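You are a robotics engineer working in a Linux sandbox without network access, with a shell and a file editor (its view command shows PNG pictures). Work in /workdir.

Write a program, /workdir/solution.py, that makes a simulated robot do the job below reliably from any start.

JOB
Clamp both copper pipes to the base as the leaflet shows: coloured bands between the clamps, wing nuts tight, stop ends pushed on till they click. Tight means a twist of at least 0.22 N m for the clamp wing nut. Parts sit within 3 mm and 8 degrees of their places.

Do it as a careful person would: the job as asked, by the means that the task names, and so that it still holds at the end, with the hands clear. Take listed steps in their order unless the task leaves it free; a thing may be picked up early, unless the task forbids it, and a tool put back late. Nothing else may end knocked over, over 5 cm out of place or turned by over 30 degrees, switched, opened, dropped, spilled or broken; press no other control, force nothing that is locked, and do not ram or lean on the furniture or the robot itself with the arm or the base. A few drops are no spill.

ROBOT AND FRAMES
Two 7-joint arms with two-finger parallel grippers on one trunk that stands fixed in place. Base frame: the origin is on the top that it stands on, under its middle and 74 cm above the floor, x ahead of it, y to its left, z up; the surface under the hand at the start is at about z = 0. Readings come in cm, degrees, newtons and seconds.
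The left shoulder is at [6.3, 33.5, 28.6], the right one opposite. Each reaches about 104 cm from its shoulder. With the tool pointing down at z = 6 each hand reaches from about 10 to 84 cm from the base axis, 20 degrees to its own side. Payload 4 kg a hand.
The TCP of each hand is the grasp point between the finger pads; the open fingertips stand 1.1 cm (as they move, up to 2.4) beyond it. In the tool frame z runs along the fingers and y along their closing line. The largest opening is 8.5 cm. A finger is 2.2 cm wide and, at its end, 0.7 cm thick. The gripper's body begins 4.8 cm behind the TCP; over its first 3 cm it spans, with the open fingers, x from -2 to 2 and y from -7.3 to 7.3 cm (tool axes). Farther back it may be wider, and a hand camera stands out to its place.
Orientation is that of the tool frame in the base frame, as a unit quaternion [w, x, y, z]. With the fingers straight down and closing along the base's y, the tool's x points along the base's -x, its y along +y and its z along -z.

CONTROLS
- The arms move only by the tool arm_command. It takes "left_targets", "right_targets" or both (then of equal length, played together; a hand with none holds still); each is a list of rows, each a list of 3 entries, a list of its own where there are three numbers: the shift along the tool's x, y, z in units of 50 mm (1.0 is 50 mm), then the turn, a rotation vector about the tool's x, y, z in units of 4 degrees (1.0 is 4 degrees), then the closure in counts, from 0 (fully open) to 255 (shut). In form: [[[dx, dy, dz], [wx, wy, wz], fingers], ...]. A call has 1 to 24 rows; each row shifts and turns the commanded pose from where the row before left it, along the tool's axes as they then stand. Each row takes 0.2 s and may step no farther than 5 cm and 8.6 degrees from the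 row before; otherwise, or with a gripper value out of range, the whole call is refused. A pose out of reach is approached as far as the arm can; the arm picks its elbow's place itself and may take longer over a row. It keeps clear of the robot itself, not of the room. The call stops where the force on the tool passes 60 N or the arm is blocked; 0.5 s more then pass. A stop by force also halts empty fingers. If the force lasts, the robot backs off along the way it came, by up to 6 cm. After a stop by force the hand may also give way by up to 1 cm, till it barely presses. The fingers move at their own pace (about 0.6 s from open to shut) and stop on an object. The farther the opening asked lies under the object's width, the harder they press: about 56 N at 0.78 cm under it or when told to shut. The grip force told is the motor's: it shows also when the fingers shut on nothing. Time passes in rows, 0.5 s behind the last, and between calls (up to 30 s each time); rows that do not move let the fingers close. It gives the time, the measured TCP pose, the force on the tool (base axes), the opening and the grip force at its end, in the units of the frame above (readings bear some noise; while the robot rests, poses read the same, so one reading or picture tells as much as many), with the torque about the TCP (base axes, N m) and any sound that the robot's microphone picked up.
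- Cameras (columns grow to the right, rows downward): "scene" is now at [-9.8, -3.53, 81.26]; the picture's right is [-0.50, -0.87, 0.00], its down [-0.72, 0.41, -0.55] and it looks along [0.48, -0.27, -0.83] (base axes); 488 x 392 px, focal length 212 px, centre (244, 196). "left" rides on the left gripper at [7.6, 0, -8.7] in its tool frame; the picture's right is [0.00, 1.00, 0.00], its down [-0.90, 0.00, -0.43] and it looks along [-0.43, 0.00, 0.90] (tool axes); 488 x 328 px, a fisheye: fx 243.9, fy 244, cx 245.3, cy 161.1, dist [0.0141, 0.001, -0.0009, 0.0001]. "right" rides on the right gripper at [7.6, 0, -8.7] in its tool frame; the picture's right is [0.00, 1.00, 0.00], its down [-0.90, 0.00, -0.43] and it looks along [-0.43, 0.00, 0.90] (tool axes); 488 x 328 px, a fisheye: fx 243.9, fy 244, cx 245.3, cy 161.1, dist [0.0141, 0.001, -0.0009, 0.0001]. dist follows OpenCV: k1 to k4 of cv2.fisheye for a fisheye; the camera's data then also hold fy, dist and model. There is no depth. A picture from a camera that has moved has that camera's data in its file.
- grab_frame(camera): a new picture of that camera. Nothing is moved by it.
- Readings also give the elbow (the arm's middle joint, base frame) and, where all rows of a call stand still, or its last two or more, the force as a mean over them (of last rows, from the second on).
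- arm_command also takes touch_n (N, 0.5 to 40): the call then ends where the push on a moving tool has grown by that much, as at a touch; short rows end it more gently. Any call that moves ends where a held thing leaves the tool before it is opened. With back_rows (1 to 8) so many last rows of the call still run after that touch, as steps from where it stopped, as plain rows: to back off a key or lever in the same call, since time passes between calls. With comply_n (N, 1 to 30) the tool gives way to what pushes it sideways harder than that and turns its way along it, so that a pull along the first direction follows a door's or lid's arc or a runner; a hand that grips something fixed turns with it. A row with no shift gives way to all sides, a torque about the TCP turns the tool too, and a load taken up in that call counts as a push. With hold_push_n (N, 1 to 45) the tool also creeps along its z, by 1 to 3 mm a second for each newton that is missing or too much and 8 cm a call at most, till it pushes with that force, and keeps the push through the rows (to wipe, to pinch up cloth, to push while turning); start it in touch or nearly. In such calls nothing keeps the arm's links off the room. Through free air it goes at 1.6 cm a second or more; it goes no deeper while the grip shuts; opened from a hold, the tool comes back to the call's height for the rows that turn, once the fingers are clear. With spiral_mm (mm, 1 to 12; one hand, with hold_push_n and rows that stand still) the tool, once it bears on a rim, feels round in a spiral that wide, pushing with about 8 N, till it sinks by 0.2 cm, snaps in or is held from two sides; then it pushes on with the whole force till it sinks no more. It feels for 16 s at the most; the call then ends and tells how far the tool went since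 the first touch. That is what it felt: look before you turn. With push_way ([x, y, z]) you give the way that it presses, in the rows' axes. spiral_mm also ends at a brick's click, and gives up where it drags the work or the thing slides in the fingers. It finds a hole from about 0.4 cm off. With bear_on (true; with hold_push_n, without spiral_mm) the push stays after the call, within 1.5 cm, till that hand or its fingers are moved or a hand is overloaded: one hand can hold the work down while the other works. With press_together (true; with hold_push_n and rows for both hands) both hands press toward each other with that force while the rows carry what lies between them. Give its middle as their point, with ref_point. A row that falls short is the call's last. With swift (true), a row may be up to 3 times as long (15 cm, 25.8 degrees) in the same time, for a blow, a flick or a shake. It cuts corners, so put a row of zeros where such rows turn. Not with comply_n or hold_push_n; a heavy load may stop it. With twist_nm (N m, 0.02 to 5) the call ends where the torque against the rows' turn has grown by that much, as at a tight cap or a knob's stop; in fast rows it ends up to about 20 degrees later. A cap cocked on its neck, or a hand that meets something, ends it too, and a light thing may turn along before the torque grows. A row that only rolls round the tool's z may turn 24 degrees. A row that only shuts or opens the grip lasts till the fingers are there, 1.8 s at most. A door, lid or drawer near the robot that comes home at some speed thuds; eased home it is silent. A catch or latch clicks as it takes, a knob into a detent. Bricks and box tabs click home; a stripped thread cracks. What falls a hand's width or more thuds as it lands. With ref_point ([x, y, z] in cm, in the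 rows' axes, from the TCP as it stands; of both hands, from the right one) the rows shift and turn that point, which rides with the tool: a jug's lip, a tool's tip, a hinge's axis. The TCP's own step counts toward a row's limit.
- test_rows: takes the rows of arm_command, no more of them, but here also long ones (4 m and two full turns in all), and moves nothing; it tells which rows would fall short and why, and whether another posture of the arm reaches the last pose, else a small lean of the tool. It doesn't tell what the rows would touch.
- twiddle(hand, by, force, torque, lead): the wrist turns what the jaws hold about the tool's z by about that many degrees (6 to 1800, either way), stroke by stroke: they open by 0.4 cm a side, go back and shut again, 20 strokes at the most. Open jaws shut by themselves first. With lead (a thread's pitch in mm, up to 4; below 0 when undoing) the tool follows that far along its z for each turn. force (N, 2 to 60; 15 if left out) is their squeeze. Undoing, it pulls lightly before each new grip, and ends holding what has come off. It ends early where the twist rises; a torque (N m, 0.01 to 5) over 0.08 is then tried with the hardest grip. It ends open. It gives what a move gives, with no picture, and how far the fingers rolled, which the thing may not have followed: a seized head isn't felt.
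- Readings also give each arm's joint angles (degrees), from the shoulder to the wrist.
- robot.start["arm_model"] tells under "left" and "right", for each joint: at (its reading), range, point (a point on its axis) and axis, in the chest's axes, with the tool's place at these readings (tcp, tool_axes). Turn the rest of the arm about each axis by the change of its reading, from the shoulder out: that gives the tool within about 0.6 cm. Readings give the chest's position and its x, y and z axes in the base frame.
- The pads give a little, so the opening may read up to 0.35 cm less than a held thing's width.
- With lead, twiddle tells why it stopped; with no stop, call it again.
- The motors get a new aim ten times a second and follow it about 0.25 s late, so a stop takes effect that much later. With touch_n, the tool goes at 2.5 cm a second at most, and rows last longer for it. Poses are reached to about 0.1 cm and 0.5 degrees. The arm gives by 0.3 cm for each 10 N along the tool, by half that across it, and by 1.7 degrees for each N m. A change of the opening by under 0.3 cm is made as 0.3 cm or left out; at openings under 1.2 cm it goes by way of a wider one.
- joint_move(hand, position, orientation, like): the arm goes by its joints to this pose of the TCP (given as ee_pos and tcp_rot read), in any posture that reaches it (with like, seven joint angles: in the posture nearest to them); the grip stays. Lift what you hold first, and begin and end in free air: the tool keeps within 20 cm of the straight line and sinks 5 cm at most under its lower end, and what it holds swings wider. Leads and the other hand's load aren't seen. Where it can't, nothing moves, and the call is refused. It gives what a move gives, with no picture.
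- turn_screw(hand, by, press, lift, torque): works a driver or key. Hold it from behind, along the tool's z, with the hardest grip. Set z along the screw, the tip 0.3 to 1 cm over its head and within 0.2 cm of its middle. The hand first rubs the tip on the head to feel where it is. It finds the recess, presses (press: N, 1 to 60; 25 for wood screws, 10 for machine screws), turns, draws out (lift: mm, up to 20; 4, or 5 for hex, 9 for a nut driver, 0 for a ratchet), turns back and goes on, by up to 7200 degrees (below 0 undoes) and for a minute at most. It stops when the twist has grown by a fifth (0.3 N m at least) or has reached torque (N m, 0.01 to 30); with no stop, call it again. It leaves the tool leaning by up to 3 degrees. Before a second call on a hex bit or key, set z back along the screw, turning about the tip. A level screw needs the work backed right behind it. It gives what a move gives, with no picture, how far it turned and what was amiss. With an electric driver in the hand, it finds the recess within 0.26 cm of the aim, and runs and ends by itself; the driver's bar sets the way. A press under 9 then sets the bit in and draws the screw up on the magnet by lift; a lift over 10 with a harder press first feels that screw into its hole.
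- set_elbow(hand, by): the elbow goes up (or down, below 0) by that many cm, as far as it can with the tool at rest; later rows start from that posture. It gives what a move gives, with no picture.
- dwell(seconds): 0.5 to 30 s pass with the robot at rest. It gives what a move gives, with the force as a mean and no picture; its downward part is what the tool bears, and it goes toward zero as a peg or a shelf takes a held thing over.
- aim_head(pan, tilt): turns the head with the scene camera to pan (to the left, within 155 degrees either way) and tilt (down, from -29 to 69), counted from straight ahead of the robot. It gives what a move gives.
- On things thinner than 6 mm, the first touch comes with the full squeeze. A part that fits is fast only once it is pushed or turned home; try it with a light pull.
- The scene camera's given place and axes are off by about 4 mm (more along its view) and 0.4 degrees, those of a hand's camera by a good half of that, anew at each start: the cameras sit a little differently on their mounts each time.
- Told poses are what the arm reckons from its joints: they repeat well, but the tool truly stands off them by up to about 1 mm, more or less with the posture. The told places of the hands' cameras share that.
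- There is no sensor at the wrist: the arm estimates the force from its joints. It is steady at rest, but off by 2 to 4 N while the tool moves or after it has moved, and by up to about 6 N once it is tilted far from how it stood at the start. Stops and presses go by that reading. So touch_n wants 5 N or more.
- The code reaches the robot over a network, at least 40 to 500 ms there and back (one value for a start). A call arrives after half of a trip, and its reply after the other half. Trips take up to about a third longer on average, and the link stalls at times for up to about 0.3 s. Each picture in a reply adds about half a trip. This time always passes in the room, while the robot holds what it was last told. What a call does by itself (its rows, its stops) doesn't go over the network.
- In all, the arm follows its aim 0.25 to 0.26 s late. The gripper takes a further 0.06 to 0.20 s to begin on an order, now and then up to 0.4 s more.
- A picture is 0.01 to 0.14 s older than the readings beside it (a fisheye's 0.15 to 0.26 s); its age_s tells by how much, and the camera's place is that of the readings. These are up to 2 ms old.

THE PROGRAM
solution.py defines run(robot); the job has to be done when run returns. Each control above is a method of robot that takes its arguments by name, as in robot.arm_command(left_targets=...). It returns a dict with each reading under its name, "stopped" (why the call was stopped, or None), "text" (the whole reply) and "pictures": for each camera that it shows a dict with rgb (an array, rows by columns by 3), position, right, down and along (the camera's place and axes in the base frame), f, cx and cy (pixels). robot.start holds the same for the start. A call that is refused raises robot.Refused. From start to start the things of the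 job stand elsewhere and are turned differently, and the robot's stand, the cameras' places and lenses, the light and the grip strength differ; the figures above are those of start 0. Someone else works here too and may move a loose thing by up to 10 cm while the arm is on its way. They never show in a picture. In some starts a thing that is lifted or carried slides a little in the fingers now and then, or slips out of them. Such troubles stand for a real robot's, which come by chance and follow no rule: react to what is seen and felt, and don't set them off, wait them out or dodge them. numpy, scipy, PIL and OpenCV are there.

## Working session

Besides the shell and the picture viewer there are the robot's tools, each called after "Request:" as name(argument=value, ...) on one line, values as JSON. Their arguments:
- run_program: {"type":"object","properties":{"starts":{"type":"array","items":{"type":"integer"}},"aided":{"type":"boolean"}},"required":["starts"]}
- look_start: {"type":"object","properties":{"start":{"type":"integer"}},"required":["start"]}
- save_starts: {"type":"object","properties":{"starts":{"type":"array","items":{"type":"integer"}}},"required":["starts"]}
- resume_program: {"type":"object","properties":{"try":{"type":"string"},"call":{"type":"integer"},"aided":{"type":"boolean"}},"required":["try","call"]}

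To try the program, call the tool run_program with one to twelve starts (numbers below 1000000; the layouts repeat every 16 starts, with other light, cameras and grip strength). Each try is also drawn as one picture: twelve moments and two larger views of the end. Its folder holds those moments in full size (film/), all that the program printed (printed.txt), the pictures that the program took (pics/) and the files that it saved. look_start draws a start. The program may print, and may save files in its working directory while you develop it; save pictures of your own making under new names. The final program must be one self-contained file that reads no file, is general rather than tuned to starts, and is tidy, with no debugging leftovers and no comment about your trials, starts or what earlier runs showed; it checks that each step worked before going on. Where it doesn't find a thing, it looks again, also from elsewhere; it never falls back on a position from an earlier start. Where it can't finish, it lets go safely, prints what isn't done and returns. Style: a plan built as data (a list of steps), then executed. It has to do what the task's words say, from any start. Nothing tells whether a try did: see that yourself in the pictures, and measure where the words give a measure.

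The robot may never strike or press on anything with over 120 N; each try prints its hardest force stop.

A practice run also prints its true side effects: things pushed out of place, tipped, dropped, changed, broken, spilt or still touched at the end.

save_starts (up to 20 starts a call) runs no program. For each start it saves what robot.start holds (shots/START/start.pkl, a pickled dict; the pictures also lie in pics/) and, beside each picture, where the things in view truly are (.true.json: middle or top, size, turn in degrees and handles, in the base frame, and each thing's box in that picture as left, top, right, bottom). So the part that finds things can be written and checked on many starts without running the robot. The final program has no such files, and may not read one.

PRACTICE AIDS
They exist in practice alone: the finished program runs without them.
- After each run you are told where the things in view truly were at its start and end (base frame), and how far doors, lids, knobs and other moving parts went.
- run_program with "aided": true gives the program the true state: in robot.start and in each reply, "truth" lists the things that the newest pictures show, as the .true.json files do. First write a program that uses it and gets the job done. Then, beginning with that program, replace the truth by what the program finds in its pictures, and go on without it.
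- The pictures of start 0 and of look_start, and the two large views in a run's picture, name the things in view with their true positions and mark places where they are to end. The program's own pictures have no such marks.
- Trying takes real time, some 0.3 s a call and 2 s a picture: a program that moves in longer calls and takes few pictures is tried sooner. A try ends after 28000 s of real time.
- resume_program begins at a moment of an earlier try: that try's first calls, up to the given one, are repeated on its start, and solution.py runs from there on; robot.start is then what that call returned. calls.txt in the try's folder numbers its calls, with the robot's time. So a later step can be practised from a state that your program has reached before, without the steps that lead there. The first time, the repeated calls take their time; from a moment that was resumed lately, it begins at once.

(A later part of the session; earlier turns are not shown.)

```bash
cd /workdir; cat src/h_job.py
```

```text
# ---------------------------------------------------------------- the job

NUT_START, NUT_HOME, NUT_GRIP_Z, PITCH = 5.5, 4.7, 5.15, 0.125
TIGHT = 0.55
CAP_HOME, CAP_DEPTH = 15.6, 2.2


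@dataclass(eq=False)
class Step:
    """A step of the plan. A part goes to one of `places` from the offset `entry`, both in the base's frame.

    `arm`, `grasp` and `place` tell how the part was last brought there.
    """
    text: str
    action: object
    kind: Kind = None
    places: list = ()
    entry: np.ndarray = None
    roll: float = 0.0
    mishaps: int = 0
    arm: Arm = None
    grasp: Grasp = None
    place: np.ndarray = None

    @property
    def gape(self):
        """The opening with which the fingers leave the part; the pipes lie close together."""
        return min(8.5, self.grasp.width + (0.6 if self.kind in PIPES else 1.3))

    def way(self, tool, at, base):
        """The tool's poses high over the entry, at the entry and at the place."""
        shift = pose(base[:3, :3] @ self.entry)
        return [overhead(shift @ tool, self.kind, shift @ at), shift @ tool, tool]

    def sits(self, part, slide=0.15):
        """Whether a part, as measured, is at the step's place. A stud holds it there; a pipe may be off by `slide`."""
        allowed = (0.4, slide if self.kind in PIPES else 0.45, 0.01)
        angle = min(apart(part.pose @ symmetry, self.places[0])[1] for symmetry in self.kind.symmetries)
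        return (np.abs(part.centre - self.places[0][:3, 3]) < allowed).all() and angle < 6

    def penalty(self, arm, tools, base):
        """The camera should be on the base's side. A stop end goes on from the arm's own side, as the other has to brace."""
        inward = base[:3, :3] @ unit(-self.places[0][:3, 3] * Y)
        if self.kind is CAP and inward[1] * arm.side > 0:
            return np.inf
        return 25 * (1 - tools[:, :3, 0] @ inward)


class Job(Handler):
    """The actions of the plan's steps."""

    def prepare(self, step):
        self.look_around()

    def clear_site(self, step):
        """Move loose parts out from where the pipes and the hands have to go."""
        for _ in range(8):
            self.find_missing()
            in_the_way = [part for part in self.bench.loose if part.score > SURE and self.bench.within(part.corners, SITE).any()]
            if not in_the_way:
                return
            move = self.take(in_the_way[0])
            self.set_down(move.arm, [move.end], [move.rest])
        raise Mishap('parts keep lying in the way')

    def fetch(self, step):
        """Take a part so that it can be fitted, if need be by way of the table."""
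        part = self.choose(step)
        for _ in range(5):
            move = self.take(part, step)
            if move.rest is None:
                step.arm, step.grasp, step.place = move.arm, move.grasp, inv(self.bench.base) @ move.end
                return
            self.measure_held(move.arm, move.arm.look())
            part = self.set_down(move.arm, [move.end], [move.rest])
        raise Mishap(f'the {step.kind.name} cannot be brought to lie as needed')

    def fitted_at(self, kind, place):
        return min((part for part in self.bench.fitted if part.kind is kind), key=lambda part: length(part.centre - place[:3, 3]))

    def pipe_of(self, step):
        return self.fitted_at(RED_PIPE if step.places[0][0, 3] < 0 else BLUE_PIPE, step.places[0])

    def measure_fitted(self, view, part, others=(), clamped=False):
        """Find a part of the assembly near where it should be; tells whether it was. A `clamped` pipe is only measured across.

        A picture tells distance poorly, so a part seen at about the expected height is taken to be at it.
        """
        bench, shape = self.bench, part.kind.shape
        along = FIXED if clamped else (2.4 if part.kind in (*PIPES, CAP) else 0.45, 0.15)
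        roll = (20, 10) if part.kind is CAP else FIXED
        yaw = {NUT: (84, 12), SHELL: (16, 4), PLATE: (16, 4)}.get(part.kind, (2, 1))
        spread = (0.2, 0, 0, 0, 0, 2) if clamped else (0.2, 0.2, 0.1, 0.3, 0.3, 2)
        others = [*others, *bench.assembly(but=part)]
        frame, support = track(view, shape, bench.base @ part.pose, [(0.45, 0.15), along, FIXED, FIXED, roll, yaw],
                               spread, others, bench.base)
        sunk = max(0, (bench.base @ part.pose - frame)[2, 3])
        if support < 0.68 or tone_match(view, shape, raised(frame, sunk), others) < 0.5:
            return False
        frame = inv(bench.base) @ frame
        sight, rise = (frame - inv(bench.base) @ view.camera)[:3, 3], (frame - part.pose)[2, 3]
        part.pose = pose(-sight * rise / sight[2]) @ frame if abs(rise) < 0.45 else frame
        return True

    def views_of_assembly(self, part):
        """Views of a part's place, each with the base measured in it; the first from a hand that is already there."""
        bench = self.bench
        at = (bench.base @ part.pose)[:3, 3]
        near = [arm.look() for arm in self.arms if length(arm.tool[:3, 3] - at) < 14 and part.kind is not CAP]
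        for view in itertools.chain(near, self.views_of((at + bench.base[:3, 3]) / 2, 16)):
            try:
                bench.measure_base(view, [(part.kind.shape, bench.base @ part.pose)])
            except Mishap:
                continue
            yield view

    def is_there(self, part, looks=4):
        return any(self.measure_fitted(view, part) for view in itertools.islice(self.views_of_assembly(part), looks))

    def landed(self, step):
        """The step's part, if a mishap has left it at or near its place."""
        part = Part(step.kind, step.places[0])
        if step.arm and self.is_there(part):
            self.missing = [other for other in self.missing if not self.bench.within(other.centre[None], SITE).all()]
            return part
        return None

    def aim(self, step):
        """Look at the held part and its place. Returns the way by which it gets there."""
        bench, arm, place, view = self.bench, step.arm, step.place, step.arm.look()
        self.measure_held(arm, view)
        held = [(arm.held.kind.shape, view.tool @ arm.held.pose)]
        if step.kind is CAP:
            pipe = self.pipe_of(step)
            pipe.pose = raised(levelled(pipe.pose), PIPE_Z)
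            if not self.measure_fitted(view, pipe, held, clamped=True):
                raise Mishap("the pipe's end is not seen where it was")
            place = pipe.pose @ pose(X * CAP_HOME)
        else:
            bench.measure_base(view, held)
        return step.way(bench.base @ place @ inv(arm.held.pose), bench.base @ place, bench.base)

    def bring_over(self, step):
        at = self.bench.base @ step.place
        self.go(step.arm, [step.way(at @ inv(step.arm.held.pose), at, self.bench.base)], roll=step.roll)

    def line_up(self, step):
        """Bring the held part to the entry of its place. Returns the tool's poses there and at the place."""
        arm = step.arm
        self.bring_over(step)
        over, entry, tool = self.aim(step)
        arm.move(over)
        if arm.touch(entry, 12, pace=0.5):
            raise Mishap(f'something is in the way of the {step.kind.name}')
        for _ in range(3):
            arm.settle(entry)
            _, entry, tool = self.aim(step)
            if np.less(apart(arm.tool, entry), (0.3, 4)).all():
                break
        arm.settle(entry)
        return entry, tool

    def feel_in(self, step, short=0.25, force=7):
        """Push the held part gently toward its place, till it is within `short` of it."""
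        arm = step.arm
        for _ in range(4):
            entry, tool = self.line_up(step)
            way = unit(tool[:3, 3] - entry[:3, 3])
            arm.touch(pose(0.6 * way) @ tool, force)
            if (tool - arm.tool)[:3, 3] @ way > short:
                arm.play([(0 * X, 0 * X)], hold_push_n=10, spiral_mm=3, push_way=(way @ tool[:3, :3]).tolist())
            if (tool - arm.tool)[:3, 3] @ way < short + 0.15:
                return
            arm.move(pose(way * ((entry - arm.tool)[:3, 3] @ way)) @ arm.tool)
        raise Mishap(f'the {step.kind.name} does not go to its place')

    def reseat(self, step, part):
        """Take hold again of a part that sits badly. A pipe that lies in its grooves is slid along; else it is fitted anew."""
        arm, symmetries = step.arm, np.array(part.kind.symmetries)
        frames = self.bench.base @ part.pose @ symmetries
        self.park(self.other(arm))
        arm.grip(step.gape)
        best = self.go(arm, [[raised(tool, 8), tool] for tool in frames @ step.grasp.tool])
        self.grab(arm, part, frames[best], step.grasp)
        if step.sits(part, np.inf):
            arm.settle(pose(self.bench.base[:3, 1] * -part.centre[1]) @ arm.tool)
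        else:
            step.place = step.places[0] @ symmetries[best]
            self.lift(arm)
            self.feel_in(step)

    def put_on(self, step):
        """Fit a shell, plate or pipe, and see that it sits right."""
        part = self.landed(step)
        for attempt in itertools.count():
            if part and step.sits(part):
                self.bench.fitted.append(part)
                return
            if attempt == 4:
                raise Mishap(f'the {step.kind.name} does not stay at its place')
            if part:
                self.reseat(step, part)
            else:
                self.fetch(step)
                self.feel_in(step)
            self.let_go(step.arm, step.gape)
            part = Part(step.kind, step.places[0])
            if not self.is_there(part):
                self.missing.append(Part(step.kind, self.bench.base @ step.places[0]))
                raise Mishap(f'the {step.kind.name} is not seen at its place')

    # ---- wing nuts

    def start_nut(self, step):
        """Set a nut on its stud and turn it till the thread holds it against a light pull."""
        if nut := self.landed(step):
            self.bench.fitted.append(nut)
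            return
        self.fetch(step)
        arm = step.arm
        for _ in range(4):
            self.feel_in(step, 0.35, force=6)
            arm.play([(0.15 * Z, 0 * X)])
            arm.roll(step.roll, 12, PITCH * step.roll / 360)
            seated = arm.tool
            if arm.touch(raised(seated, 1.5), 7, pace=0.1):
                arm.move(seated, pace=0.15)
                self.bench.fitted.append(Part(NUT, inv(self.bench.base) @ seated @ arm.held.pose))
                self.let_go(arm, step.gape)
                return
            self.lift(arm)
        raise Mishap('the wing nut does not catch its thread')

    def tighten(self, step):
        """Turn a nut down by half turns, the fingers beside its wings, till it is tight."""
        bench, nut = self.bench, self.fitted_at(NUT, step.places[0])

        def tools():
            wings = turn_of(bench.base @ nut.pose)[2]
            hub = bench.base @ pose((*step.places[0][:2, 3], NUT_GRIP_Z + tip_reach(0)))
            return [pose(hub[:3, 3], Z * (wings + side)) @ DOWN for side in (90, -90)]

        ways = [[raised(tool, 7), tool] for tool in tools()]
        arm = self.handiest(ways)
        arm.grip(5.2)
        side = self.go(arm, ways)
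        bench.measure_base(arm.look())
        arm.settle(raised(tools()[side], 2))
        if arm.touch(tools()[side], 10):
            raise Mishap('the fingers met something on their way to the wing nut')
        arm.settle(tools()[side])
        level, elbow = tools()[side][2, 3], arm.read('elbow')[2]
        for _ in range(22):
            before, free = arm.tool, arm.twist
            arm.grip(0)
            if arm.opening < 1.2:
                bench.fitted.remove(nut)
                raise Setback('the wing nut is not on its stud')
            across = arm.opening > 2.2
            stroke = np.clip(90 - arm.chain.spin * arm.joints[6], 10, 220)
            stopped = not across and arm.roll(stroke, 7.5, 0.1, twist_nm=0.45).get('stopped')
            drawn = stopped and self.draw_up(arm, free)
            nut.pose = nut.pose @ turned(z=-turn_of(inv(before) @ arm.tool)[2])
            borne = arm.twist
            arm.grip(5.2)
            if drawn and borne - arm.twist > 0.7 * TIGHT:
                nut.pose[2, 3] = NUT_HOME
                self.let_go(arm, 5.2)
                if not self.is_there(nut) or nut.centre[2] > NUT_HOME + 0.5:
                    raise Mishap('the wing nut is not seen down on its plate')
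                return
            arm.roll(-90 if across else -180, 12, arm.tool[2, 3] - level)
            arm.lift_elbow(elbow)
        raise Mishap('the wing nut does not get tight')

    def draw_up(self, arm, free):
        """Turn on in small steps till the twist has grown well past what is asked for. Tells whether it did."""
        for _ in range(14):
            arm.roll(5, 2.5)
            if arm.twist - free > TIGHT:
                return True
        return False

    # ---- stop ends

    def touch_end(self, arm, ends, way, costs=0.0):
        """Bring the fingertips against a face along `way`, at the easiest of the tool poses `ends`."""
        back = pose(-0.9 * way)
        arm.grip(0.6)
        tool = ends[self.go(arm, [[raised(back @ tool, 8), tool] for tool in ends], bias=costs)]
        if arm.touch(back @ tool, 10) or not arm.touch(inv(back) @ tool, 6, pace=0.15):
            raise Mishap("the fingers do not meet the pipe's end where they should")

    def leave_end(self, arm, way):
        arm.move(pose(-1.5 * way) @ arm.tool, pace=0.5)
        arm.move(raised(arm.tool, 8))

    @contextlib.contextmanager
    def braced(self, pipe, helper):
        """The helper's fingertips stand against the pipe's brass end meanwhile, or the base would slide away."""
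        frame = self.bench.base @ pipe.pose
        end = frame @ pose((-BRASS_END - 1.1, 0, -1.1))
        ends = [end @ turned(y=lean) @ DOWN @ turned(z=half_turn) @ pose(Z * -tip_reach(0))
                for lean in (0, -12) for half_turn in (0, 180)]
        self.touch_end(helper, ends, frame[:3, 0], np.repeat((0, 20), 2))
        try:
            yield
        finally:
            self.leave_end(helper, frame[:3, 0])

    def shove(self, arm, way, limit):
        """Push along `way` till a click is heard or the force reaches the limit; then ease off."""
        start, sent = arm.tool, 0.0
        rest, step = arm.read('wrist_force'), 0.2 * way @ start[:3, :3]
        while sent < 8 and not self.clicked() and (rest - arm.read('wrist_force')) @ way < limit:
            arm.play([(step, 0 * X)] * 2 + [(0 * X, 0 * X)] * 2)
            sent += 0.4
        slack = sent - (arm.tool - start)[:3, 3] @ way
        arm.play([(step * -slack, 0 * X)] * 5)

    def clicked(self):
        return 'snap' in self.link.heard or 'click' in self.link.heard

    def push_on(self, step):
        """Set a stop end on its pipe and push it on as far as an upright hand can."""
        if self.landed(step):
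            return
        pipe = self.pipe_of(step)
        self.fetch(step)
        self.bring_over(step)
        self.link.heard = ''
        with self.braced(pipe, self.other(step.arm)):
            self.feel_in(step, CAP_DEPTH - 0.3, force=8)
            try:
                self.shove(step.arm, -(self.bench.base @ pipe.pose)[:3, 0], 30)
            finally:
                self.let_go(step.arm, step.gape)

    def press_home(self, step):
        """See that a stop end is home on its pipe; one that has not clicked is pressed on with the fingertips."""
        bench, pipe = self.bench, self.pipe_of(step)
        for pressed in range(3):
            cap = Part(CAP, pipe.pose @ pose(X * CAP_HOME))
            if not self.is_there(cap):
                self.missing.append(Part(CAP, bench.base @ cap.pose))
                raise Setback('the stop end is not on its pipe')
            short = (inv(pipe.pose) @ cap.pose)[0, 3] - CAP_HOME
            if short < (0.6 if self.clicked() else 0.25 if pressed else -np.inf):
                bench.fitted.append(cap)
                return
            face = raised(levelled(bench.base @ pipe.pose), PIPE_Z) @ pose(X * (CAP_HOME + short + CAP_SHAPE.high[0]))
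            arm, way = max(self.arms, key=lambda arm: arm.side * face[1, 0]), -face[:3, 0]
            self.park(arm)
            with self.braced(pipe, self.other(arm)):
                ends = [face @ turned(y=lean) @ DOWN @ pose((-1.1, 0, -tip_reach(0))) for lean in (45, 35, 25)]
                self.touch_end(arm, ends, way, (0, 30, 60))
                self.shove(arm, way, 48)
                self.leave_end(arm, way)
        raise Mishap('the stop end does not click')

    def stand_clear(self, step):
        for arm in self.arms:
            self.park(arm)


def make_plan():
    """The leaflet's steps, in their order."""
    def on_studs(text, action, kind, height, turns, half_height, roll=0.0):
        entry = Z * (STUD_TOP + 0.6 + half_height - height)
        return [Step(f'{text} on stud {number}', action, kind, [pose((0, y, height)) @ turn for turn in turns], entry, roll)
                for number, y in ((1, -STUD_Y), (2, STUD_Y))]

    across = turned(z=90)
    pipes = [(RED_PIPE, pose((-GROOVE_X, 0, PIPE_Z), Z * 90)), (BLUE_PIPE, pose((GROOVE_X, 0, PIPE_Z), Z * -90))]
    nuts = on_studs('start a wing nut', Job.start_nut, NUT, NUT_START, [turned(z=45 * i) for i in range(4)], 0, 240)
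    nut_steps = [step for number, nut in enumerate(nuts, 1)
                 for step in (nut, Step(f'tighten the wing nut on stud {number}', Job.tighten, NUT, nut.places))]
    cap_steps = [Step(f'{text} the {kind.name}', action, CAP, [place @ pose(X * CAP_HOME)], place[:3, 0] * (CAP_DEPTH + 0.7))
                 for kind, place in pipes
                 for text, action in (('push a stop end onto', Job.push_on), ('see the stop end home on', Job.press_home))]
    return [
        Step('find the base and the parts', Job.prepare),
        *on_studs('put a lower shell', Job.put_on, SHELL, 1.7, [across], 0.9),
        Step('clear the way for the pipes', Job.clear_site),
        *[Step(f'lay the {kind.name} in the shells', Job.put_on, kind, [place], 2 * Z) for kind, place in pipes],
        *on_studs('put an upper shell', Job.put_on, SHELL, 3.55, [across @ DOWN], 0.9),
        *on_studs('put a cover plate', Job.put_on, PLATE, 4.25, [across], 0.5),
        *nut_steps,
        Step('clear the way for the stop ends', Job.clear_site),
        *cap_steps,
        Step('take the hands away', Job.stand_clear),
    ]


def run(robot):
    job, plan, number = Job(robot), make_plan(), 0
    while number < len(plan):
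        step = plan[number]
        try:
            step.action(job, step)
            number += 1
        except Mishap as mishap:
            print(f'{step.text}: {mishap}')
            job.recover()
            step.mishaps += 1
            number -= isinstance(mishap, Setback)
            if step.mishaps == 6:
                print('Not done:', '; '.join(step.text for step in plan[number:]))
                return
    print('Done.')
```

Request:
run_program(starts=[104,106,115,116,117,118,121,125,126,127])

```text
start 104: the program ran to its end; ended at 1477 s after 784 calls; force stops 0; side effects: none; picture: runs/035_start104/film.png
truly, at the start (base frame, cm): 
truly, at the end (base frame, cm): clamp shell middle [32.9, -12.4, 1.7], turned 91.0 degrees; clamp shell middle [32.9, -12.5, 3.5], turned 91.0 degrees; clamp cover plate middle [32.9, -12.5, 4.2], turned -89.0 degrees; clamp shell middle [33.2, -24.4, 1.7], turned 91.0 degrees; clamp shell middle [33.2, -24.3, 3.5], turned 91.0 degrees; clamp cover plate middle [33.1, -24.4, 4.2], turned 91.0 degrees; red banded pipe middle [31.2, -16.3, 2.6], turned 173.0 degrees; blue banded pipe middle [34.9, -20.6, 2.6], turned -7.0 degrees; clamp wing nut middle [32.8, -12.4, 5.8], turned 135.0 degrees; clamp wing nut middle [33.1, -24.4, 5.8], turned -79.0 degrees; pipe stop end middle [30.9, -2.8, 2.6], turned 66.0 degrees; pipe stop end middle [35.2, -34.1, 2.6], turned -1.0 degrees; blue pipe holder middle [45.5, -37.0, 0.8], turned -90.0 degrees
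put an upper shell on stud 2: the fingers did not close on the clamp shell as they should
Done.

start 106: the program ran to its end; ended at 1659 s after 878 calls; force stops 0; side effects: none; picture: runs/035_start106/film.png
truly, at the start (base frame, cm): 
truly, at the end (base frame, cm): clamp shell middle [32.6, -13.7, 1.7], turned 89.0 degrees; clamp shell middle [32.6, -13.5, 3.5], turned -91.0 degrees; clamp cover plate middle [32.7, -13.6, 4.2], turned 87.0 degrees; clamp shell middle [32.9, -1.7, 1.7], turned -91.0 degrees; clamp shell middle [32.9, -1.6, 3.5], turned 89.0 degrees; clamp cover plate middle [32.9, -1.7, 4.2], turned -93.0 degrees; red banded pipe middle [31.0, -5.4, 2.6], turned 179.0 degrees; blue banded pipe middle [34.5, -9.8, 2.6], turned -4.0 degrees; clamp wing nut middle [32.7, -13.6, 5.8], turned -163.0 degrees; clamp wing nut middle [33.0, -1.6, 5.8], turned -167.0 degrees; pipe stop end middle [31.4, 8.1, 2.6], turned 125.0 degrees; pipe stop end middle [34.2, -23.3, 2.6], turned -84.0 degrees; scrap tray middle [30.0, 96.0, 1.5], turned -90.0 degrees
put a cover plate on stud 2: stopped in row 4 (right hand): the held thing left the tool; the commanded pose is now the measured one
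Done.

start 115: the program ran to its end; ended at 1386 s after 620 calls; force stops 0; side effects: none; picture: runs/035_start115/film.png
truly, at the start (base frame, cm): clamp shell middle [10.9, 14.7, 0.9], turned 4.0 degrees; clamp shell middle [22.1, 37.1, 0.9], turned -109.0 degrees; clamp cover plate middle [29.3, 56.5, 0.5], turned 93.0 degrees; clamp shell middle [24.9, -2.5, 0.9], turned -37.0 degrees; clamp shell middle [23.3, -15.6, 0.9], turned -51.0 degrees; clamp cover plate middle [4.6, -14.4, 0.5], turned 159.0 degrees; red banded pipe middle [40.4, 34.4, 1.9], turned -101.0 degrees; blue banded pipe middle [42.4, 0.3, 1.9], turned -81.0 degrees; clamp wing nut middle [33.3, 44.9, 0.6], turned 77.0 degrees; clamp wing nut middle [31.9, -0.3, 0.6], turned -114.0 degrees; pipe stop end middle [13.1, 25.9, 1.5], turned 112.0 degrees; pipe stop end middle [17.5, 0.6, 1.5], turned 94.0 degrees; blue pipe holder middle [42.5, 0.0, 0.8], turned -81.0 degrees; clamp base middle [28.0, 17.0, 2.8], turned -90.0 degrees; red pipe holder middle [40.5, 34.7, 0.8], turned -101.0 degrees; pipe run leaflet middle [61.3, 19.3, 13.3], turned -97.0 degrees
truly, at the end (base frame, cm): clamp shell middle [28.1, 22.8, 1.7], turned 89.0 degrees; clamp shell middle [28.1, 22.8, 3.5], turned 88.0 degrees; clamp cover plate middle [28.1, 22.8, 4.2], turned -92.0 degrees; clamp shell middle [27.8, 10.9, 1.7], turned -91.0 degrees; clamp shell middle [27.8, 11.0, 3.5], turned 89.0 degrees; clamp cover plate middle [27.8, 10.9, 4.2], turned -91.0 degrees; red banded pipe middle [26.2, 19.1, 2.6], turned -16.0 degrees; blue banded pipe middle [29.7, 14.6, 2.6], turned 146.0 degrees; clamp wing nut middle [28.1, 22.9, 5.8], turned 12.0 degrees; clamp wing nut middle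 [27.9, 10.9, 5.8], turned -169.0 degrees; pipe stop end middle [13.1, 25.9, 1.5], turned 112.0 degrees; pipe stop end middle [17.5, 0.6, 1.5], turned 94.0 degrees; red pipe holder middle [40.4, 34.7, 0.8], turned -101.0 degrees; black parts bin middle [59.0, 65.0, 3.0], turned -90.0 degrees
push a stop end onto the red pipe: a place is out of reach of the left arm
push a stop end onto the red pipe: a place is out of reach of the left arm
push a stop end onto the red pipe: a place is out of reach of the left arm
push a stop end onto the red pipe: a place is out of reach of the left arm
push a stop end onto the red pipe: a place is out of reach of the left arm
push a stop end onto the red pipe: a place is out of reach of the left arm
Not done: push a stop end onto the red pipe; see the stop end home on the red pipe; push a stop end onto the blue pipe; see the stop end home on the blue pipe; take the hands away

start 116: the program ran to its end; ended at 1510 s after 751 calls; force stops 0; side effects: none; picture: runs/035_start116/film.png
truly, at the start (base frame, cm): 
truly, at the end (base frame, cm): clamp shell middle [32.8, -23.4, 1.7], turned -92.0 degrees; clamp shell middle [32.8, -23.3, 3.5], turned -92.0 degrees; clamp cover plate middle [32.9, -23.3, 4.2], turned 88.0 degrees; clamp shell middle [33.2, -11.4, 1.7], turned -92.0 degrees; clamp shell middle [33.2, -11.4, 3.5], turned 88.0 degrees; clamp cover plate middle [33.2, -11.5, 4.2], turned -91.0 degrees; red banded pipe middle [31.3, -15.3, 2.6], turned -172.0 degrees; blue banded pipe middle [34.7, -19.6, 2.6], turned 7.0 degrees; clamp wing nut middle [33.2, -11.4, 5.8], turned -59.0 degrees; clamp wing nut middle [32.9, -23.4, 5.8], turned -79.0 degrees; pipe stop end middle [31.7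, -1.8, 2.6], turned -12.0 degrees; pipe stop end middle [34.3, -33.1, 2.6], turned -73.0 degrees; blue pipe holder middle [46.7, -37.6, 0.8], turned -83.0 degrees
Done.

start 117: the program ran to its end; ended at 1549 s after 748 calls; force stops 0; side effects: none; picture: runs/035_start117/film.png
truly, at the start (base frame, cm): 
truly, at the end (base frame, cm): clamp shell middle [33.2, 26.7, 1.7], turned 89.0 degrees; clamp shell middle [33.2, 26.7, 3.5], turned 89.0 degrees; clamp cover plate middle [33.0, 14.8, 4.2], turned 88.0 degrees; clamp shell middle [32.9, 14.8, 1.7], turned -91.0 degrees; clamp shell middle [32.9, 14.8, 3.5], turned 89.0 degrees; clamp cover plate middle [33.3, 26.8, 4.2], turned 89.0 degrees; red banded pipe middle [31.3, 23.0, 2.6], turned -176.0 degrees; blue banded pipe middle [34.8, 18.5, 2.6], turned 6.0 degrees; clamp wing nut middle [33.3, 26.8, 5.8], turned 22.0 degrees; clamp wing nut middle [33.0, 14.8, 5.8], turned -129.0 degrees; pipe stop end middle [34.5, 4.9, 2.6], turned -170.0 degrees; pipe stop end middle [31.7, 36.5, 2.6], turned -167.0 degrees; red pipe holder middle [49.4, 40.0, 0.8], turned -103.0 degrees
Done.

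start 118: the program ran to its end; ended at 1422 s after 757 calls; force stops 0; side effects: none; picture: runs/035_start118/film.png
truly, at the start (base frame, cm): clamp shell middle [13.8, -20.4, 0.9], turned 85.0 degrees; clamp shell middle [25.5, 13.4, 0.9], turned -96.0 degrees; clamp cover plate middle [8.9, -9.1, 0.5], turned -41.0 degrees; clamp shell middle [36.8, -42.7, 0.9], turned -91.0 degrees; clamp shell middle [23.0, -40.4, 0.9], turned -74.0 degrees; clamp cover plate middle [13.8, -45.0, 0.5], turned 110.0 degrees; red banded pipe middle [44.2, 1.2, 1.9], turned -87.0 degrees; blue banded pipe middle [47.4, -32.6, 1.9], turned -86.0 degrees; clamp wing nut middle [39.6, 23.2, 0.6], turned -77.0 degrees; clamp wing nut middle [23.4, -55.1, 0.6], turned 25.0 degrees; pipe stop end middle [32.6, -4.5, 1.5], turned 93.0 degrees; pipe stop end middle [33.5, -35.6, 1.5], turned 80.0 degrees; red pipe holder middle [44.1, 1.5, 0.8], turned -87.0 degrees; blue pipe holder middle [47.4, -32.9, 0.8], turned -86.0 degrees; pipe run leaflet middle [65.4, -26.8, 13.3], turned -100.0 degrees; clamp base middle [33.0, -18.0, 2.8], turned -90.0 degrees
truly, at the end (base frame, cm): clamp shell middle [32.7, -10.9, 1.7], turned -89.0 degrees; clamp shell middle [32.9, -22.9, 3.5], turned -89.0 degrees; clamp cover plate middle [33.0, -22.9, 4.2], turned 91.0 degrees; clamp shell middle [32.9, -23.0, 1.7], turned 91.0 degrees; clamp shell middle [32.7, -11.1, 3.5], turned -89.0 degrees; clamp cover plate middle [32.7, -10.9, 4.2], turned -89.0 degrees; red banded pipe middle [31.0, -15.0, 2.6], turned 174.0 degrees; blue banded pipe middle [34.6, -19.0, 2.6], turned -4.0 degrees; clamp wing nut middle [32.8, -11.0, 5.8], turned -31.0 degrees; clamp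 wing nut middle [33.0, -23.0, 5.8], turned -70.0 degrees; pipe stop end middle [34.9, -32.6, 2.6], turned -107.0 degrees; pipe stop end middle [30.8, -1.5, 2.6], turned 110.0 degrees
Done.

start 121: the program ran to its end; ended at 1464 s after 778 calls; force stops 0; side effects: none; picture: runs/035_start121/film.png
truly, at the start (base frame, cm): clamp shell middle [26.6, 39.5, 0.9], turned -168.0 degrees; clamp shell middle [12.6, 49.8, 0.9], turned -124.0 degrees; clamp cover plate middle [53.0, 34.2, 0.5], turned 30.0 degrees; clamp shell middle [14.7, 26.2, 0.9], turned -45.0 degrees; clamp shell middle [11.5, -8.6, 0.9], turned -75.0 degrees; clamp cover plate middle [40.2, 3.6, 0.5], turned -171.0 degrees; red banded pipe middle [43.8, 40.4, 1.9], turned -94.0 degrees; blue banded pipe middle [50.9, 7.7, 1.9], turned -73.0 degrees; clamp wing nut middle [41.7, 66.8, 0.6], turned 160.0 degrees; clamp wing nut middle [33.2, -2.8, 0.6], turned -86.0 degrees; pipe stop end middle [18.6, 37.8, 1.5], turned 61.0 degrees; pipe stop end middle [17.1, 9.0, 1.5], turned 108.0 degrees; red pipe holder middle [43.8, 40.7, 0.8], turned -94.0 degrees; blue pipe holder middle [51.0, 7.4, 0.8], turned -73.0 degrees; black parts bin middle [64.0, 70.0, 3.0], turned -90.0 degrees; clamp base middle [33.0, 22.0, 2.8], turned -90.0 degrees
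truly, at the end (base frame, cm): clamp shell middle [33.0, 28.1, 3.5], turned 90.0 degrees; clamp cover plate middle [33.0, 28.1, 4.2], turned -91.0 degrees; clamp shell middle [33.0, 28.1, 1.7], turned -90.0 degrees; clamp shell middle [32.9, 16.2, 3.5], turned 90.0 degrees; clamp cover plate middle [33.0, 16.2, 4.2], turned -90.0 degrees; red banded pipe middle [31.1, 24.1, 2.6], turned 173.0 degrees; blue banded pipe middle [34.7, 19.9, 2.6], turned -6.0 degrees; clamp wing nut middle [33.0, 28.1, 5.8], turned -83.0 degrees; clamp wing nut middle [32.9, 16.1, 5.8], turned -122.0 degrees; pipe stop end middle [34.7, 6.4, 2.6], turned -75.0 degrees; pipe stop end middle [31.2, 37.7, 2.6], turned -86.0 degrees; red pipe holder middle [43.9, 40.7, 0.8], turned -94.0 degrees
Done.

start 125: the program ran to its end; ended at 1571 s after 798 calls; force stops 0; side effects: none; picture: runs/035_start125/film.png
truly, at the start (base frame, cm): clamp shell middle [21.7, 19.9, 0.9], turned 75.0 degrees; clamp shell middle [9.1, 45.6, 0.9], turned -73.0 degrees; clamp cover plate middle [19.8, 44.8, 0.5], turned 149.0 degrees; clamp shell middle [27.6, 5.0, 0.9], turned -143.0 degrees; clamp shell middle [12.6, -7.3, 0.9], turned -63.0 degrees; clamp cover plate middle [37.4, -9.4, 0.5], turned -180.0 degrees; red banded pipe middle [43.3, 43.8, 1.9], turned -95.0 degrees; blue banded pipe middle [42.9, 4.9, 1.9], turned -88.0 degrees; clamp wing nut middle [31.2, 55.2, 1.1], turned -86.0 degrees; clamp wing nut middle [43.2, -14.2, 0.6], turned 3.0 degrees; pipe stop end middle [21.6, 34.1, 1.5], turned 71.0 degrees; pipe stop end middle [13.9, 12.6, 1.5], turned 101.0 degrees; blue pipe holder middle [43.0, 4.6, 0.8], turned -88.0 degrees; red pipe holder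 middle [43.3, 44.1, 0.8], turned -95.0 degrees; black parts bin middle [64.0, 70.0, 3.0], turned -90.0 degrees; clamp base middle [33.0, 22.0, 2.8], turned -90.0 degrees
truly, at the end (base frame, cm): clamp shell middle [33.6, 27.4, 1.7], turned -91.0 degrees; clamp shell middle [33.6, 27.5, 3.5], turned 89.0 degrees; clamp cover plate middle [33.6, 27.5, 4.2], turned -90.0 degrees; clamp shell middle [33.4, 15.5, 1.7], turned -91.0 degrees; clamp cover plate middle [33.4, 15.5, 4.2], turned -92.0 degrees; red banded pipe middle [31.7, 23.5, 2.6], turned 179.0 degrees; blue banded pipe middle [35.3, 19.4, 2.6], turned -15.0 degrees; clamp wing nut middle [33.5, 15.5, 5.8], turned 21.0 degrees; clamp wing nut middle [33.6, 27.5, 5.8], turned -175.0 degrees; pipe stop end middle [35.0, 5.9, 2.6], turned -156.0 degrees; pipe stop end middle [32.0, 37.0, 2.6], turned -15.0 degrees; red pipe holder middle [43.2, 44.1, 0.8], turned -95.0 degrees
put a lower shell on stud 1: the fingers did not close on the clamp shell as they should
Done.

start 126: the program ran to its end; ended at 903 s after 507 calls; force stops 0; side effects: none; picture: runs/035_start126/film.png
truly, at the start (base frame, cm): 
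truly, at the end (base frame, cm): clamp shell middle [32.9, 16.0, 1.7], turned 90.0 degrees; clamp shell middle [32.9, 27.9, 3.5], turned 90.0 degrees; clamp cover plate middle [33.0, 15.9, 4.3], turned 90.0 degrees; clamp shell middle [32.9, 27.9, 1.7], turned 90.0 degrees; clamp shell middle [32.9, 15.9, 3.5], turned -90.0 degrees; clamp cover plate middle [16.9, -7.0, 1.5], turned 180.0 degrees; red banded pipe middle [31.1, 24.0, 2.6], turned 180.0 degrees; blue banded pipe middle [34.7, 19.9, 2.6], turned 6.0 degrees; clamp wing nut middle [31.3, -7.1, 1.1], turned -129.0 degrees; pipe stop end middle [23.8, 42.0, 1.5], turned 118.0 degrees; pipe stop end middle [11.9, 17.5, 1.5], turned 117.0 degrees; blue pipe holder middle [44.1, 5.1, 0.8], turned -87.0 degrees; clamp base middle [32.9, 21.9, 2.8], turned -90.0 degrees
put a lower shell on stud 1: the fingers did not close on the clamp shell as they should
clear the way for the pipes: stopped in row 4 (left hand): the held thing left the tool; the commanded pose is now the measured one
put a cover plate on stud 2: the cover plate is not seen where it was
put a cover plate on stud 2: the cover plate is not seen where it was
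put a cover plate on stud 2: the cover plate is not seen where it was
put a cover plate on stud 2: the cover plate is not seen where it was
put a cover plate on stud 2: the cover plate is not seen where it was
dev: gave up

start 127: the program ran to its end; ended at 1386 s after 756 calls; force stops 0; side effects: none; picture: runs/035_start127/film.png
truly, at the start (base frame, cm): 
truly, at the end (base frame, cm): clamp shell middle [32.9, 27.8, 1.7], turned 90.0 degrees; clamp shell middle [32.9, 27.9, 3.5], turned 90.0 degrees; clamp cover plate middle [32.8, 15.7, 4.2], turned 90.0 degrees; clamp shell middle [32.8, 15.8, 1.7], turned 90.0 degrees; clamp shell middle [32.8, 15.9, 3.5], turned -90.0 degrees; clamp cover plate middle [32.9, 27.8, 4.2], turned -93.0 degrees; red banded pipe middle [31.0, 24.0, 2.6], turned 180.0 degrees; blue banded pipe middle [34.6, 19.7, 2.6], turned -2.0 degrees; clamp wing nut middle [32.9, 27.8, 5.8], turned -125.0 degrees; clamp wing nut middle [32.9, 15.8, 5.8], turned -179.0 degrees; pipe stop end middle [34.6, 6.2, 2.6], turned -115.0 degrees; pipe stop end middle [31.1, 37.5, 2.6], turned -1.0 degrees; red pipe holder middle [45.4, 46.4, 0.8], turned -81.0 degrees
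Done.
```

```bash
cd /workdir; cat src/g_handle.py
```

```text
# ---------------------------------------------------------------- fetching and carrying parts

FACING_BACK = turned(x=180)
CARRY_HEIGHT = 10.0


@dataclass
class Move:
    """One pick and place: the part's pose as it is taken, and as it is let go.

    `way_out` is a slide before it is lifted. `rest` is the pose that it comes to on the table in the end,
    or None if it goes to its place on the base.
    """
    arm: Arm
    grasp: Grasp
    start: np.ndarray
    posture: np.ndarray
    way_out: np.ndarray
    end: np.ndarray
    rest: np.ndarray = None


def gape(width):
    """The opening with which a thing of this width is approached and left."""
    return min(8.5, width + 1.4)


def viewpoint(tool):
    """Where the hand looks at a part from before it takes it."""
    return tool @ pose((1.5, 0, -8))


def overhead(tool, kind, frame):
    """The tool's pose when the part that it holds at `frame` has been lifted to the height for carrying."""
    return raised(tool, CARRY_HEIGHT - apply(frame, kind.shape.corners)[:, 2].min())


class Handler:
    """Moves the arms about the bench, finds parts and brings them to where they can be fitted."""

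    def __init__(self, robot):
        self.link = Link(robot)
        self.arms = [Arm(self.link, name) for name in ('left', 'right')]
        self.bench = Bench()
        self.missing = []
        self.parking = {}
        for arm in self.arms:
            tool = pose((28, 62 * arm.side, 30)) @ FACING_BACK
            postures = arm.chain.postures(tool[None])[0]
            self.parking[arm] = tool, postures[np.abs(postures[:, (2, 4)]).sum(1).argmin()]

    def other(self, arm):
        return self.arms[1 - self.arms.index(arm)]

    def room(self, arm, parked=False, **choice):
        """The arm's room, with the other arm as it stands or as it will when parked."""
        other = self.other(arm)
        centres, radii = other.chain.spheres(self.parking[other][1] if parked else other.joints, [8.5])
        return Room(self.bench.boxes(**choice), self.bench.bulky(), (centres[0], radii))

    def park(self, arm):
        if length(arm.tool[:3, 3] - self.parking[arm][0][:3, 3]) > 3:
            arm.travel(*self.parking[arm], self.room(arm))

    def go(self, arm, ways, opening=None, roll=0.0, bias=0.0):
        """Travel to the beginning of the easiest of the ways; returns its index."""
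        costs, postures = arm.ease(ways, self.room(arm, assembly=False), [opening or arm.opening], roll)
        best = np.argmin(costs + bias)
        if np.isinf(costs[best]):
            raise Mishap(f'a place is out of reach of the {arm.name} arm')
        arm.travel(ways[best][0], postures[best], self.room(arm))
        return best

    def handiest(self, ways):
        """The arm that does best on these ways, with the other one parked."""
        arm = min(self.arms, key=lambda arm: arm.ease(ways, self.room(arm, True, assembly=False), [8.5])[0].min()
                  + 0.5 * length(ways[0][0][:3, 3] - arm.chain.points[1]))
        self.park(self.other(arm))
        return arm

    # ---- looking

    def survey(self, arm, round_):
        """Views of one arm's half of the bench; each round takes them from elsewhere."""
        self.park(self.other(arm))
        arm.grip(8.5)
        stations = ((22, 60), (27, 36), (25, 12), (45, 12), (45, 36), (42, 60))
        shift, height, heading = (((0, 0), 30, 0), ((5, -10), 22, 90), ((2, 8), 24, -90))[round_]
        for x, y in np.add(stations, shift):
            try:
                self.go(arm, [[pose((x, y * arm.side, height), Z * heading * arm.side) @ FACING_BACK]])
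            except Mishap:
                continue
            yield arm.look()

    def take_in(self, view):
        return self.bench.notice(view, view.on_level(view.centre - (0, 50), 0), 0.75 * view.camera[2, 3])

    def calibrate(self, arm):
        """Find how the hand's camera sits, from views of the base between which only the wrist rolls."""
        self.park(self.other(arm))
        self.go(arm, [[pose(self.bench.base[:3, 3] + 15 * Z) @ FACING_BACK]])
        tool, posture, views = arm.tool, arm.joints, []
        for roll in np.array([110, 0, -110]) * (1 if posture[6] > 0 else -1):
            arm.swing(tool @ turned(z=arm.chain.spin * (roll - posture[6])), np.r_[posture[:6], roll])
            views.append(arm.look())
        self.bench.measure_base(views[1])
        base = self.bench.base
        for reaches in ((10, 7, 4), (3, 2, 1.5), (1.5, 1.5)):
            base = levelled(base)
            outlines = [Outline(view, BASE_SHAPE, base) for view in views]
            change = fit(outlines, base, (1, 1, 0, 0.5, 0.5, 3, 0.3, 0.3, 1, 0.5, 0.5, 0.1), reaches=reaches)
            base, mount = nudged(base, change), inv(views[0].told) @ views[0].camera @ pose(change[6:9], change[9:])
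            for view in views:
                view.camera = view.told @ mount
        if min(outline.support(base) for outline in outlines) < 0.7:
            raise Mishap('the views of the base do not agree')
        arm.mount, self.bench.base = mount, base

    def look_around(self):
        """Find the base, set the cameras right by it and list the loose parts."""
        for round_ in range(3):
            views = [(arm, view) for arm in self.arms for view in self.survey(arm, round_)]
            bases = [base for _, view in views for base in Finder(view).parts([BASE], view.camera[:3, 3], 45)]
            if any(base.score > 0.75 for base in bases):
                break
        else:
            raise Mishap('the base is not to be found')
        self.bench = Bench()
        self.bench.base = max(bases, key=lambda base: base.score).pose
        for arm in self.arms[::-1]:
            self.calibrate(arm)
        for arm, view in views:
            view.camera = view.told @ arm.mount
            self.take_in(view)
        self.bench.note_fixtures()

    def views_of(self, place, height=20):
        """Views of a place on the table from three sides."""
        for heading in (0, 120, -120):
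            ways = [[pose((*place[:2], height), Z * (heading + change)) @ FACING_BACK @ turned(y=lean) @ pose(X * -3)]
                    for change in (0, 30, -30) for lean in (0, 25, -25)]
            try:
                arm = self.handiest(ways)
                arm.grip(8.5)
                self.go(arm, ways)
            except Mishap:
                continue
            yield arm.look()

    def search(self, kind, views):
        """Take in the views till one more part of this kind is known. Tells whether one is."""
        known = len(self.bench.in_stock(kind))
        for view in views:
            self.take_in(view)
            if len(self.bench.in_stock(kind)) > known:
                return True
        return False

    def find_missing(self):
        while self.missing:
            part = self.missing.pop()
            self.search(part.kind, self.views_of(part.centre))

    # ---- planning

    def holds(self, kind, frames, way, but, step=None):
        """Cost and posture of holding a part at each of the frames, by arm and grasp.

        `way` makes the tool's poses from its pose at the part and the part's.
        """
        costs = np.full((len(frames), 2, len(kind.grasps)), np.inf)
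        postures = np.zeros(costs.shape + (7,))
        rooms = [self.room(arm, True, but=but, assembly=step is None) for arm in self.arms]
        for width in {grasp.width for grasp in kind.grasps}:
            pairs = [(f, g) for f, frame in enumerate(frames) for g, grasp in enumerate(kind.grasps)
                     if grasp.width == width and (grasp.final or not step)
                     and frame[2] @ grasp.tool[:, 2] < (-0.8 if step else -0.55) and abs(frame[2] @ grasp.tool[:, 1]) < 0.35]
            if not pairs:
                continue
            tools = np.array([frames[f] @ kind.grasps[g].tool for f, g in pairs])
            ways = [way(tool, frames[f]) for tool, (f, _) in zip(tools, pairs)]
            f, g = np.transpose(pairs)
            for a, (arm, room) in enumerate(zip(self.arms, rooms)):
                cost, postures[f, a, g] = arm.ease(ways, room, (width, gape(width)), step.roll if step else 0)
                costs[f, a, g] = cost + 0.5 * length(tools[:, :3, 3] - arm.chain.points[1])
                if step:
                    costs[f, a, g] += step.penalty(arm, tools, self.bench.base)
        return costs, postures

    def plan(self, part, step=None, staged=True):
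        """The first move that brings the part toward the step's place (without a step: to a free spot), and its cost."""
        kind = part.kind

        def taking(frames, out=np.eye(4)):
            frames = [frame @ symmetry for frame in frames for symmetry in kind.symmetries]
            costs, postures = self.holds(kind, frames, lambda tool, at: [viewpoint(tool), tool, overhead(out @ tool, kind, at)], part)
            return (costs + [grasp.penalty for grasp in kind.grasps]).reshape(-1, len(kind.symmetries), *costs.shape[1:]), postures

        def first_move(ends, rests, remaining):
            total = start[0][:, None] + remaining[None]
            s, e, a, g = np.unravel_index(total.argmin(), total.shape)
            frame = part.pose @ kind.symmetries[s]
            return Move(self.arms[a], kind.grasps[g], frame, postures[s, a, g], way_out, ends[e], rests[e]), total.min()

        way_out = self.room(self.arms[0], True, but=part).way_out(part)
        start, postures = taking([part.pose], way_out)
        if np.isinf(start.min()):
            return None, np.inf
        places, placing = [], np.zeros((0,) + start.shape[2:])
        best = None, np.inf
        if step:
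            places = [self.bench.base @ place for place in step.places]
            placing = self.holds(kind, places, lambda tool, at: step.way(tool, at, self.bench.base), part, step)[0]
            best = first_move(places, [None] * len(places), placing)
            if best[1] < 300 or not staged:
                return best

        stances = [(rest, rest) for rest in (kind.rests if step else [part.nearest_rest()])] + list(kind.tipping)
        arms = sorted(self.arms, key=lambda arm: start[0, :, self.arms.index(arm)].min())
        spots = [self.bench.free_spots(part, arm.chain.points[1]) for arm in arms]
        for spot in [spot for pair in itertools.zip_longest(*spots) for spot in pair if spot is not None]:
            stages = [(pose(spot, Z * heading) @ stance, pose(spot, Z * heading) @ rest)
                      for heading in range(0, 360, 45) for stance, rest in stances]
            ends, rests = zip(*stages)
            leaving = self.holds(kind, ends, lambda tool, at: [overhead(tool, kind, at), tool], part)[0] + 150
            remaining = leaving
            if step:
                retaking, remaining = taking(rests)[0].min(1), leaving + np.inf
                for _ in range(3):
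                    onward = np.concatenate([placing, remaining]).min(0)
                    remaining = leaving + (retaking + onward).min((1, 2), keepdims=True)
            best = min(best, first_move(ends, rests, remaining), key=lambda pair: pair[1])
            if np.isfinite(best[1]):
                break
        return best

    def choose(self, step):
        """The loose part that is best for the step."""
        bench, kind = self.bench, step.kind
        self.find_missing()
        if not bench.in_stock(kind):
            doubtful = sorted((part for part in bench.loose if part.kind is kind), key=lambda part: -part.score)[:3]
            views = [self.views_of(part.centre) for part in doubtful] + [self.survey(arm, i) for i in range(3) for arm in self.arms]
            if not self.search(kind, itertools.chain(*views)):
                raise Mishap(f'no {kind.name} is to be found')
        up = (bench.base @ step.places[0])[2, :3]

        def cost(part):
            direct = self.plan(part, step, staged=False)[1]
            return (min(direct, 400 + 100 * length(part.pose[2, :3] - up)) + 2000 * max(0, 0.75 - part.score)
                    - 60 * bench.within(part.corners, SITE).any())

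        parts = bench.in_stock(kind)
        return min(parts, key=cost) if len(parts) > 1 else parts[0]

    # ---- moving parts

    def inspect(self, arm, part):
        """Look at a part from close by; returns it as it is now."""
        bench, view = self.bench, arm.look()
        bench.loose = [other for other in bench.loose if other is not part]
        found = [new for new in bench.notice(view, part.centre, 14) if new.kind is part.kind and new.score > SURE - 0.1]
        if not found:
            self.missing.append(part)
            arm.fail(arm.tool, f'the {part.kind.name} is not seen where it was')
        part = min(found, key=lambda new: length(new.centre - part.centre))
        bench.loose = [other for other in bench.loose if length(other.centre - part.centre) > 1.5] + [part]
        return part

    def approach(self, move):
        arm = move.arm
        self.park(self.other(arm))
        arm.grip(gape(move.grasp.width))
        arm.travel(viewpoint(move.start @ move.grasp.tool), move.posture, self.room(arm))

    def take(self, part, step=None):
        """Take a loose part and lift it. Returns the move for which it was taken."""
        for attempt in range(5):
            move, cost = self.plan(part, step)
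            if np.isinf(cost):
                if attempt:
                    part.score = min(part.score, SURE + 0.01)
                    raise Mishap(f'the {part.kind.name} cannot be taken as it lies')
                ways = [[pose(part.centre + 13 * Z, Z * heading) @ turned(y=lean) @ DOWN]
                        for heading in range(0, 360, 45) for lean in (0, 25)]
                arm = self.handiest(ways)
                self.go(arm, ways)
                part = self.inspect(arm, part)
                continue
            self.approach(move)
            part = self.inspect(move.arm, part)
            for frame in part.pose @ np.array(part.kind.symmetries):
                if np.less(apart(frame, move.start), (0.8, 8)).all():
                    self.grab(move.arm, part, frame, move.grasp)
                    if move.way_out[2, 3]:
                        move.arm.move(move.way_out @ move.arm.tool, pace=0.7)
                    else:
                        move.arm.origin = frame
                    self.lift(move.arm)
                    return move
        raise Mishap(f'the {part.kind.name} looks different each time')

    def grab(self, arm, part, frame, grasp):
        tool = frame @ grasp.tool
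        arm.move(tool @ pose(Z * -3.5))
        if arm.touch(tool, 12, pace=0.5):
            arm.fail(tool, f'the fingers met something on their way to the {part.kind.name}')
        arm.settle(tool, 0.07)
        arm.grip(grasp.width - 0.9)
        if not -0.45 < arm.opening - grasp.width < 0.25:
            arm.fail(tool, f'the fingers did not close on the {part.kind.name} as they should')
        arm.held, arm.grasp, arm.origin, arm.lost = Part(part.kind, inv(arm.tool) @ frame), grasp, None, False
        self.bench.loose = [other for other in self.bench.loose if other is not part]

    def lift(self, arm):
        arm.move(overhead(arm.tool, arm.held.kind, arm.tool @ arm.held.pose))

    def measure_held(self, arm, view):
        """Find how the part sits in the fingers now. It counts as having slid only if that fits clearly better."""
        shape, frame = arm.held.kind.shape, view.tool @ arm.held.pose
        sight = inv(view.tool)[:3, :3] @ (frame - view.camera)[:3, 3]
        sight_axes = view.tool @ turned(y=np.degrees(np.arctan2(sight[0], sight[2])))
        steady = track(view, shape, frame, [FIXED] * 6, (0.2, 0.1, 0, 0, 0, 1), axes=sight_axes)
        ranges = [(2.4 if arm.held.kind in PIPES else 1.0, 0.12), FIXED, (1.0, 0.12), FIXED, (20, 4), FIXED]
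        slid = track(view, shape, frame, ranges, (0.2, 0.1, 0.2, 1, 3, 1), axes=view.tool)
        frame, support = slid if slid[1] > steady[1] + 0.07 else steady
        if support < 0.5:
            raise Mishap(f'the {arm.held.kind.name} is not seen in the fingers as it should be')
        arm.held.pose = inv(view.tool) @ frame

    def set_down(self, arm, ends, rests):
        """Put the held part on the table at the easiest of these poses."""
        kind, width = arm.held.kind, arm.grasp.width
        tools = [end @ inv(arm.held.pose) for end in ends]
        best = self.go(arm, [[overhead(tool, kind, end), raised(tool, 0.5)] for tool, end in zip(tools, ends)], gape(width))
        arm.move(raised(tools[best], 2))
        if not arm.touch(raised(tools[best], -0.8), 6, pace=0.25):
            self.bench.field &= length(MAP - ends[best][:3, 3]) > 10
            raise Mishap(f'there is nothing under the {kind.name} to put it on')
        self.let_go(arm, gape(width))
        self.bench.loose.append(Part(kind, rests[best], 0.7))
        return self.bench.loose[-1]

    def let_go(self, arm, opening):
        arm.held = None
        arm.grip(opening)
        arm.move(raised(arm.tool, 8))

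    def put_back(self, arm):
        """Put the held part back where it lay, or else on a free spot."""
        part = Part(arm.held.kind, arm.tool @ arm.held.pose)
        elsewhere = [pose(spot, Z * heading) @ part.nearest_rest()
                     for spot in self.bench.free_spots(part, arm.chain.points[1]) for heading in range(0, 360, 30)]
        for ends in ([] if arm.origin is None else [arm.origin], elsewhere):
            if arm.held and ends:
                with contextlib.suppress(Mishap):
                    self.set_down(arm, ends, ends)
        if arm.held:
            arm.touch(raised(arm.tool, -arm.tool[2, 3]), 6)
            self.give_up(arm)

    def give_up(self, arm):
        """Leave the held part where it is; it will be looked for later."""
        self.missing.append(Part(arm.held.kind, arm.tool @ arm.held.pose))
        self.let_go(arm, gape(arm.grasp.width))

    def recover(self):
        """After a mishap: lift the hands clear and put down what they still hold."""
        for arm in self.arms:
            if arm.held and (arm.lost or arm.opening < arm.grasp.width - 0.6):
                self.missing.append(Part(arm.held.kind, arm.tool @ arm.held.pose))
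                arm.held = None
            with contextlib.suppress(Mishap):
                if not arm.held and arm.tool[2, 3] < 12:
                    arm.grip(min(8.5, arm.opening + 1.2))
                high = raised(arm.tool, max(0.1, 14 - arm.tool[2, 3]))
                if arm.touch(high, 9 if arm.held else 25, pace=0.25) and arm.held:
                    self.give_up(arm)
                arm.lift_elbow(55)
        for arm in self.arms:
            if arm.held:
                with contextlib.suppress(Mishap):
                    self.put_back(arm)
```

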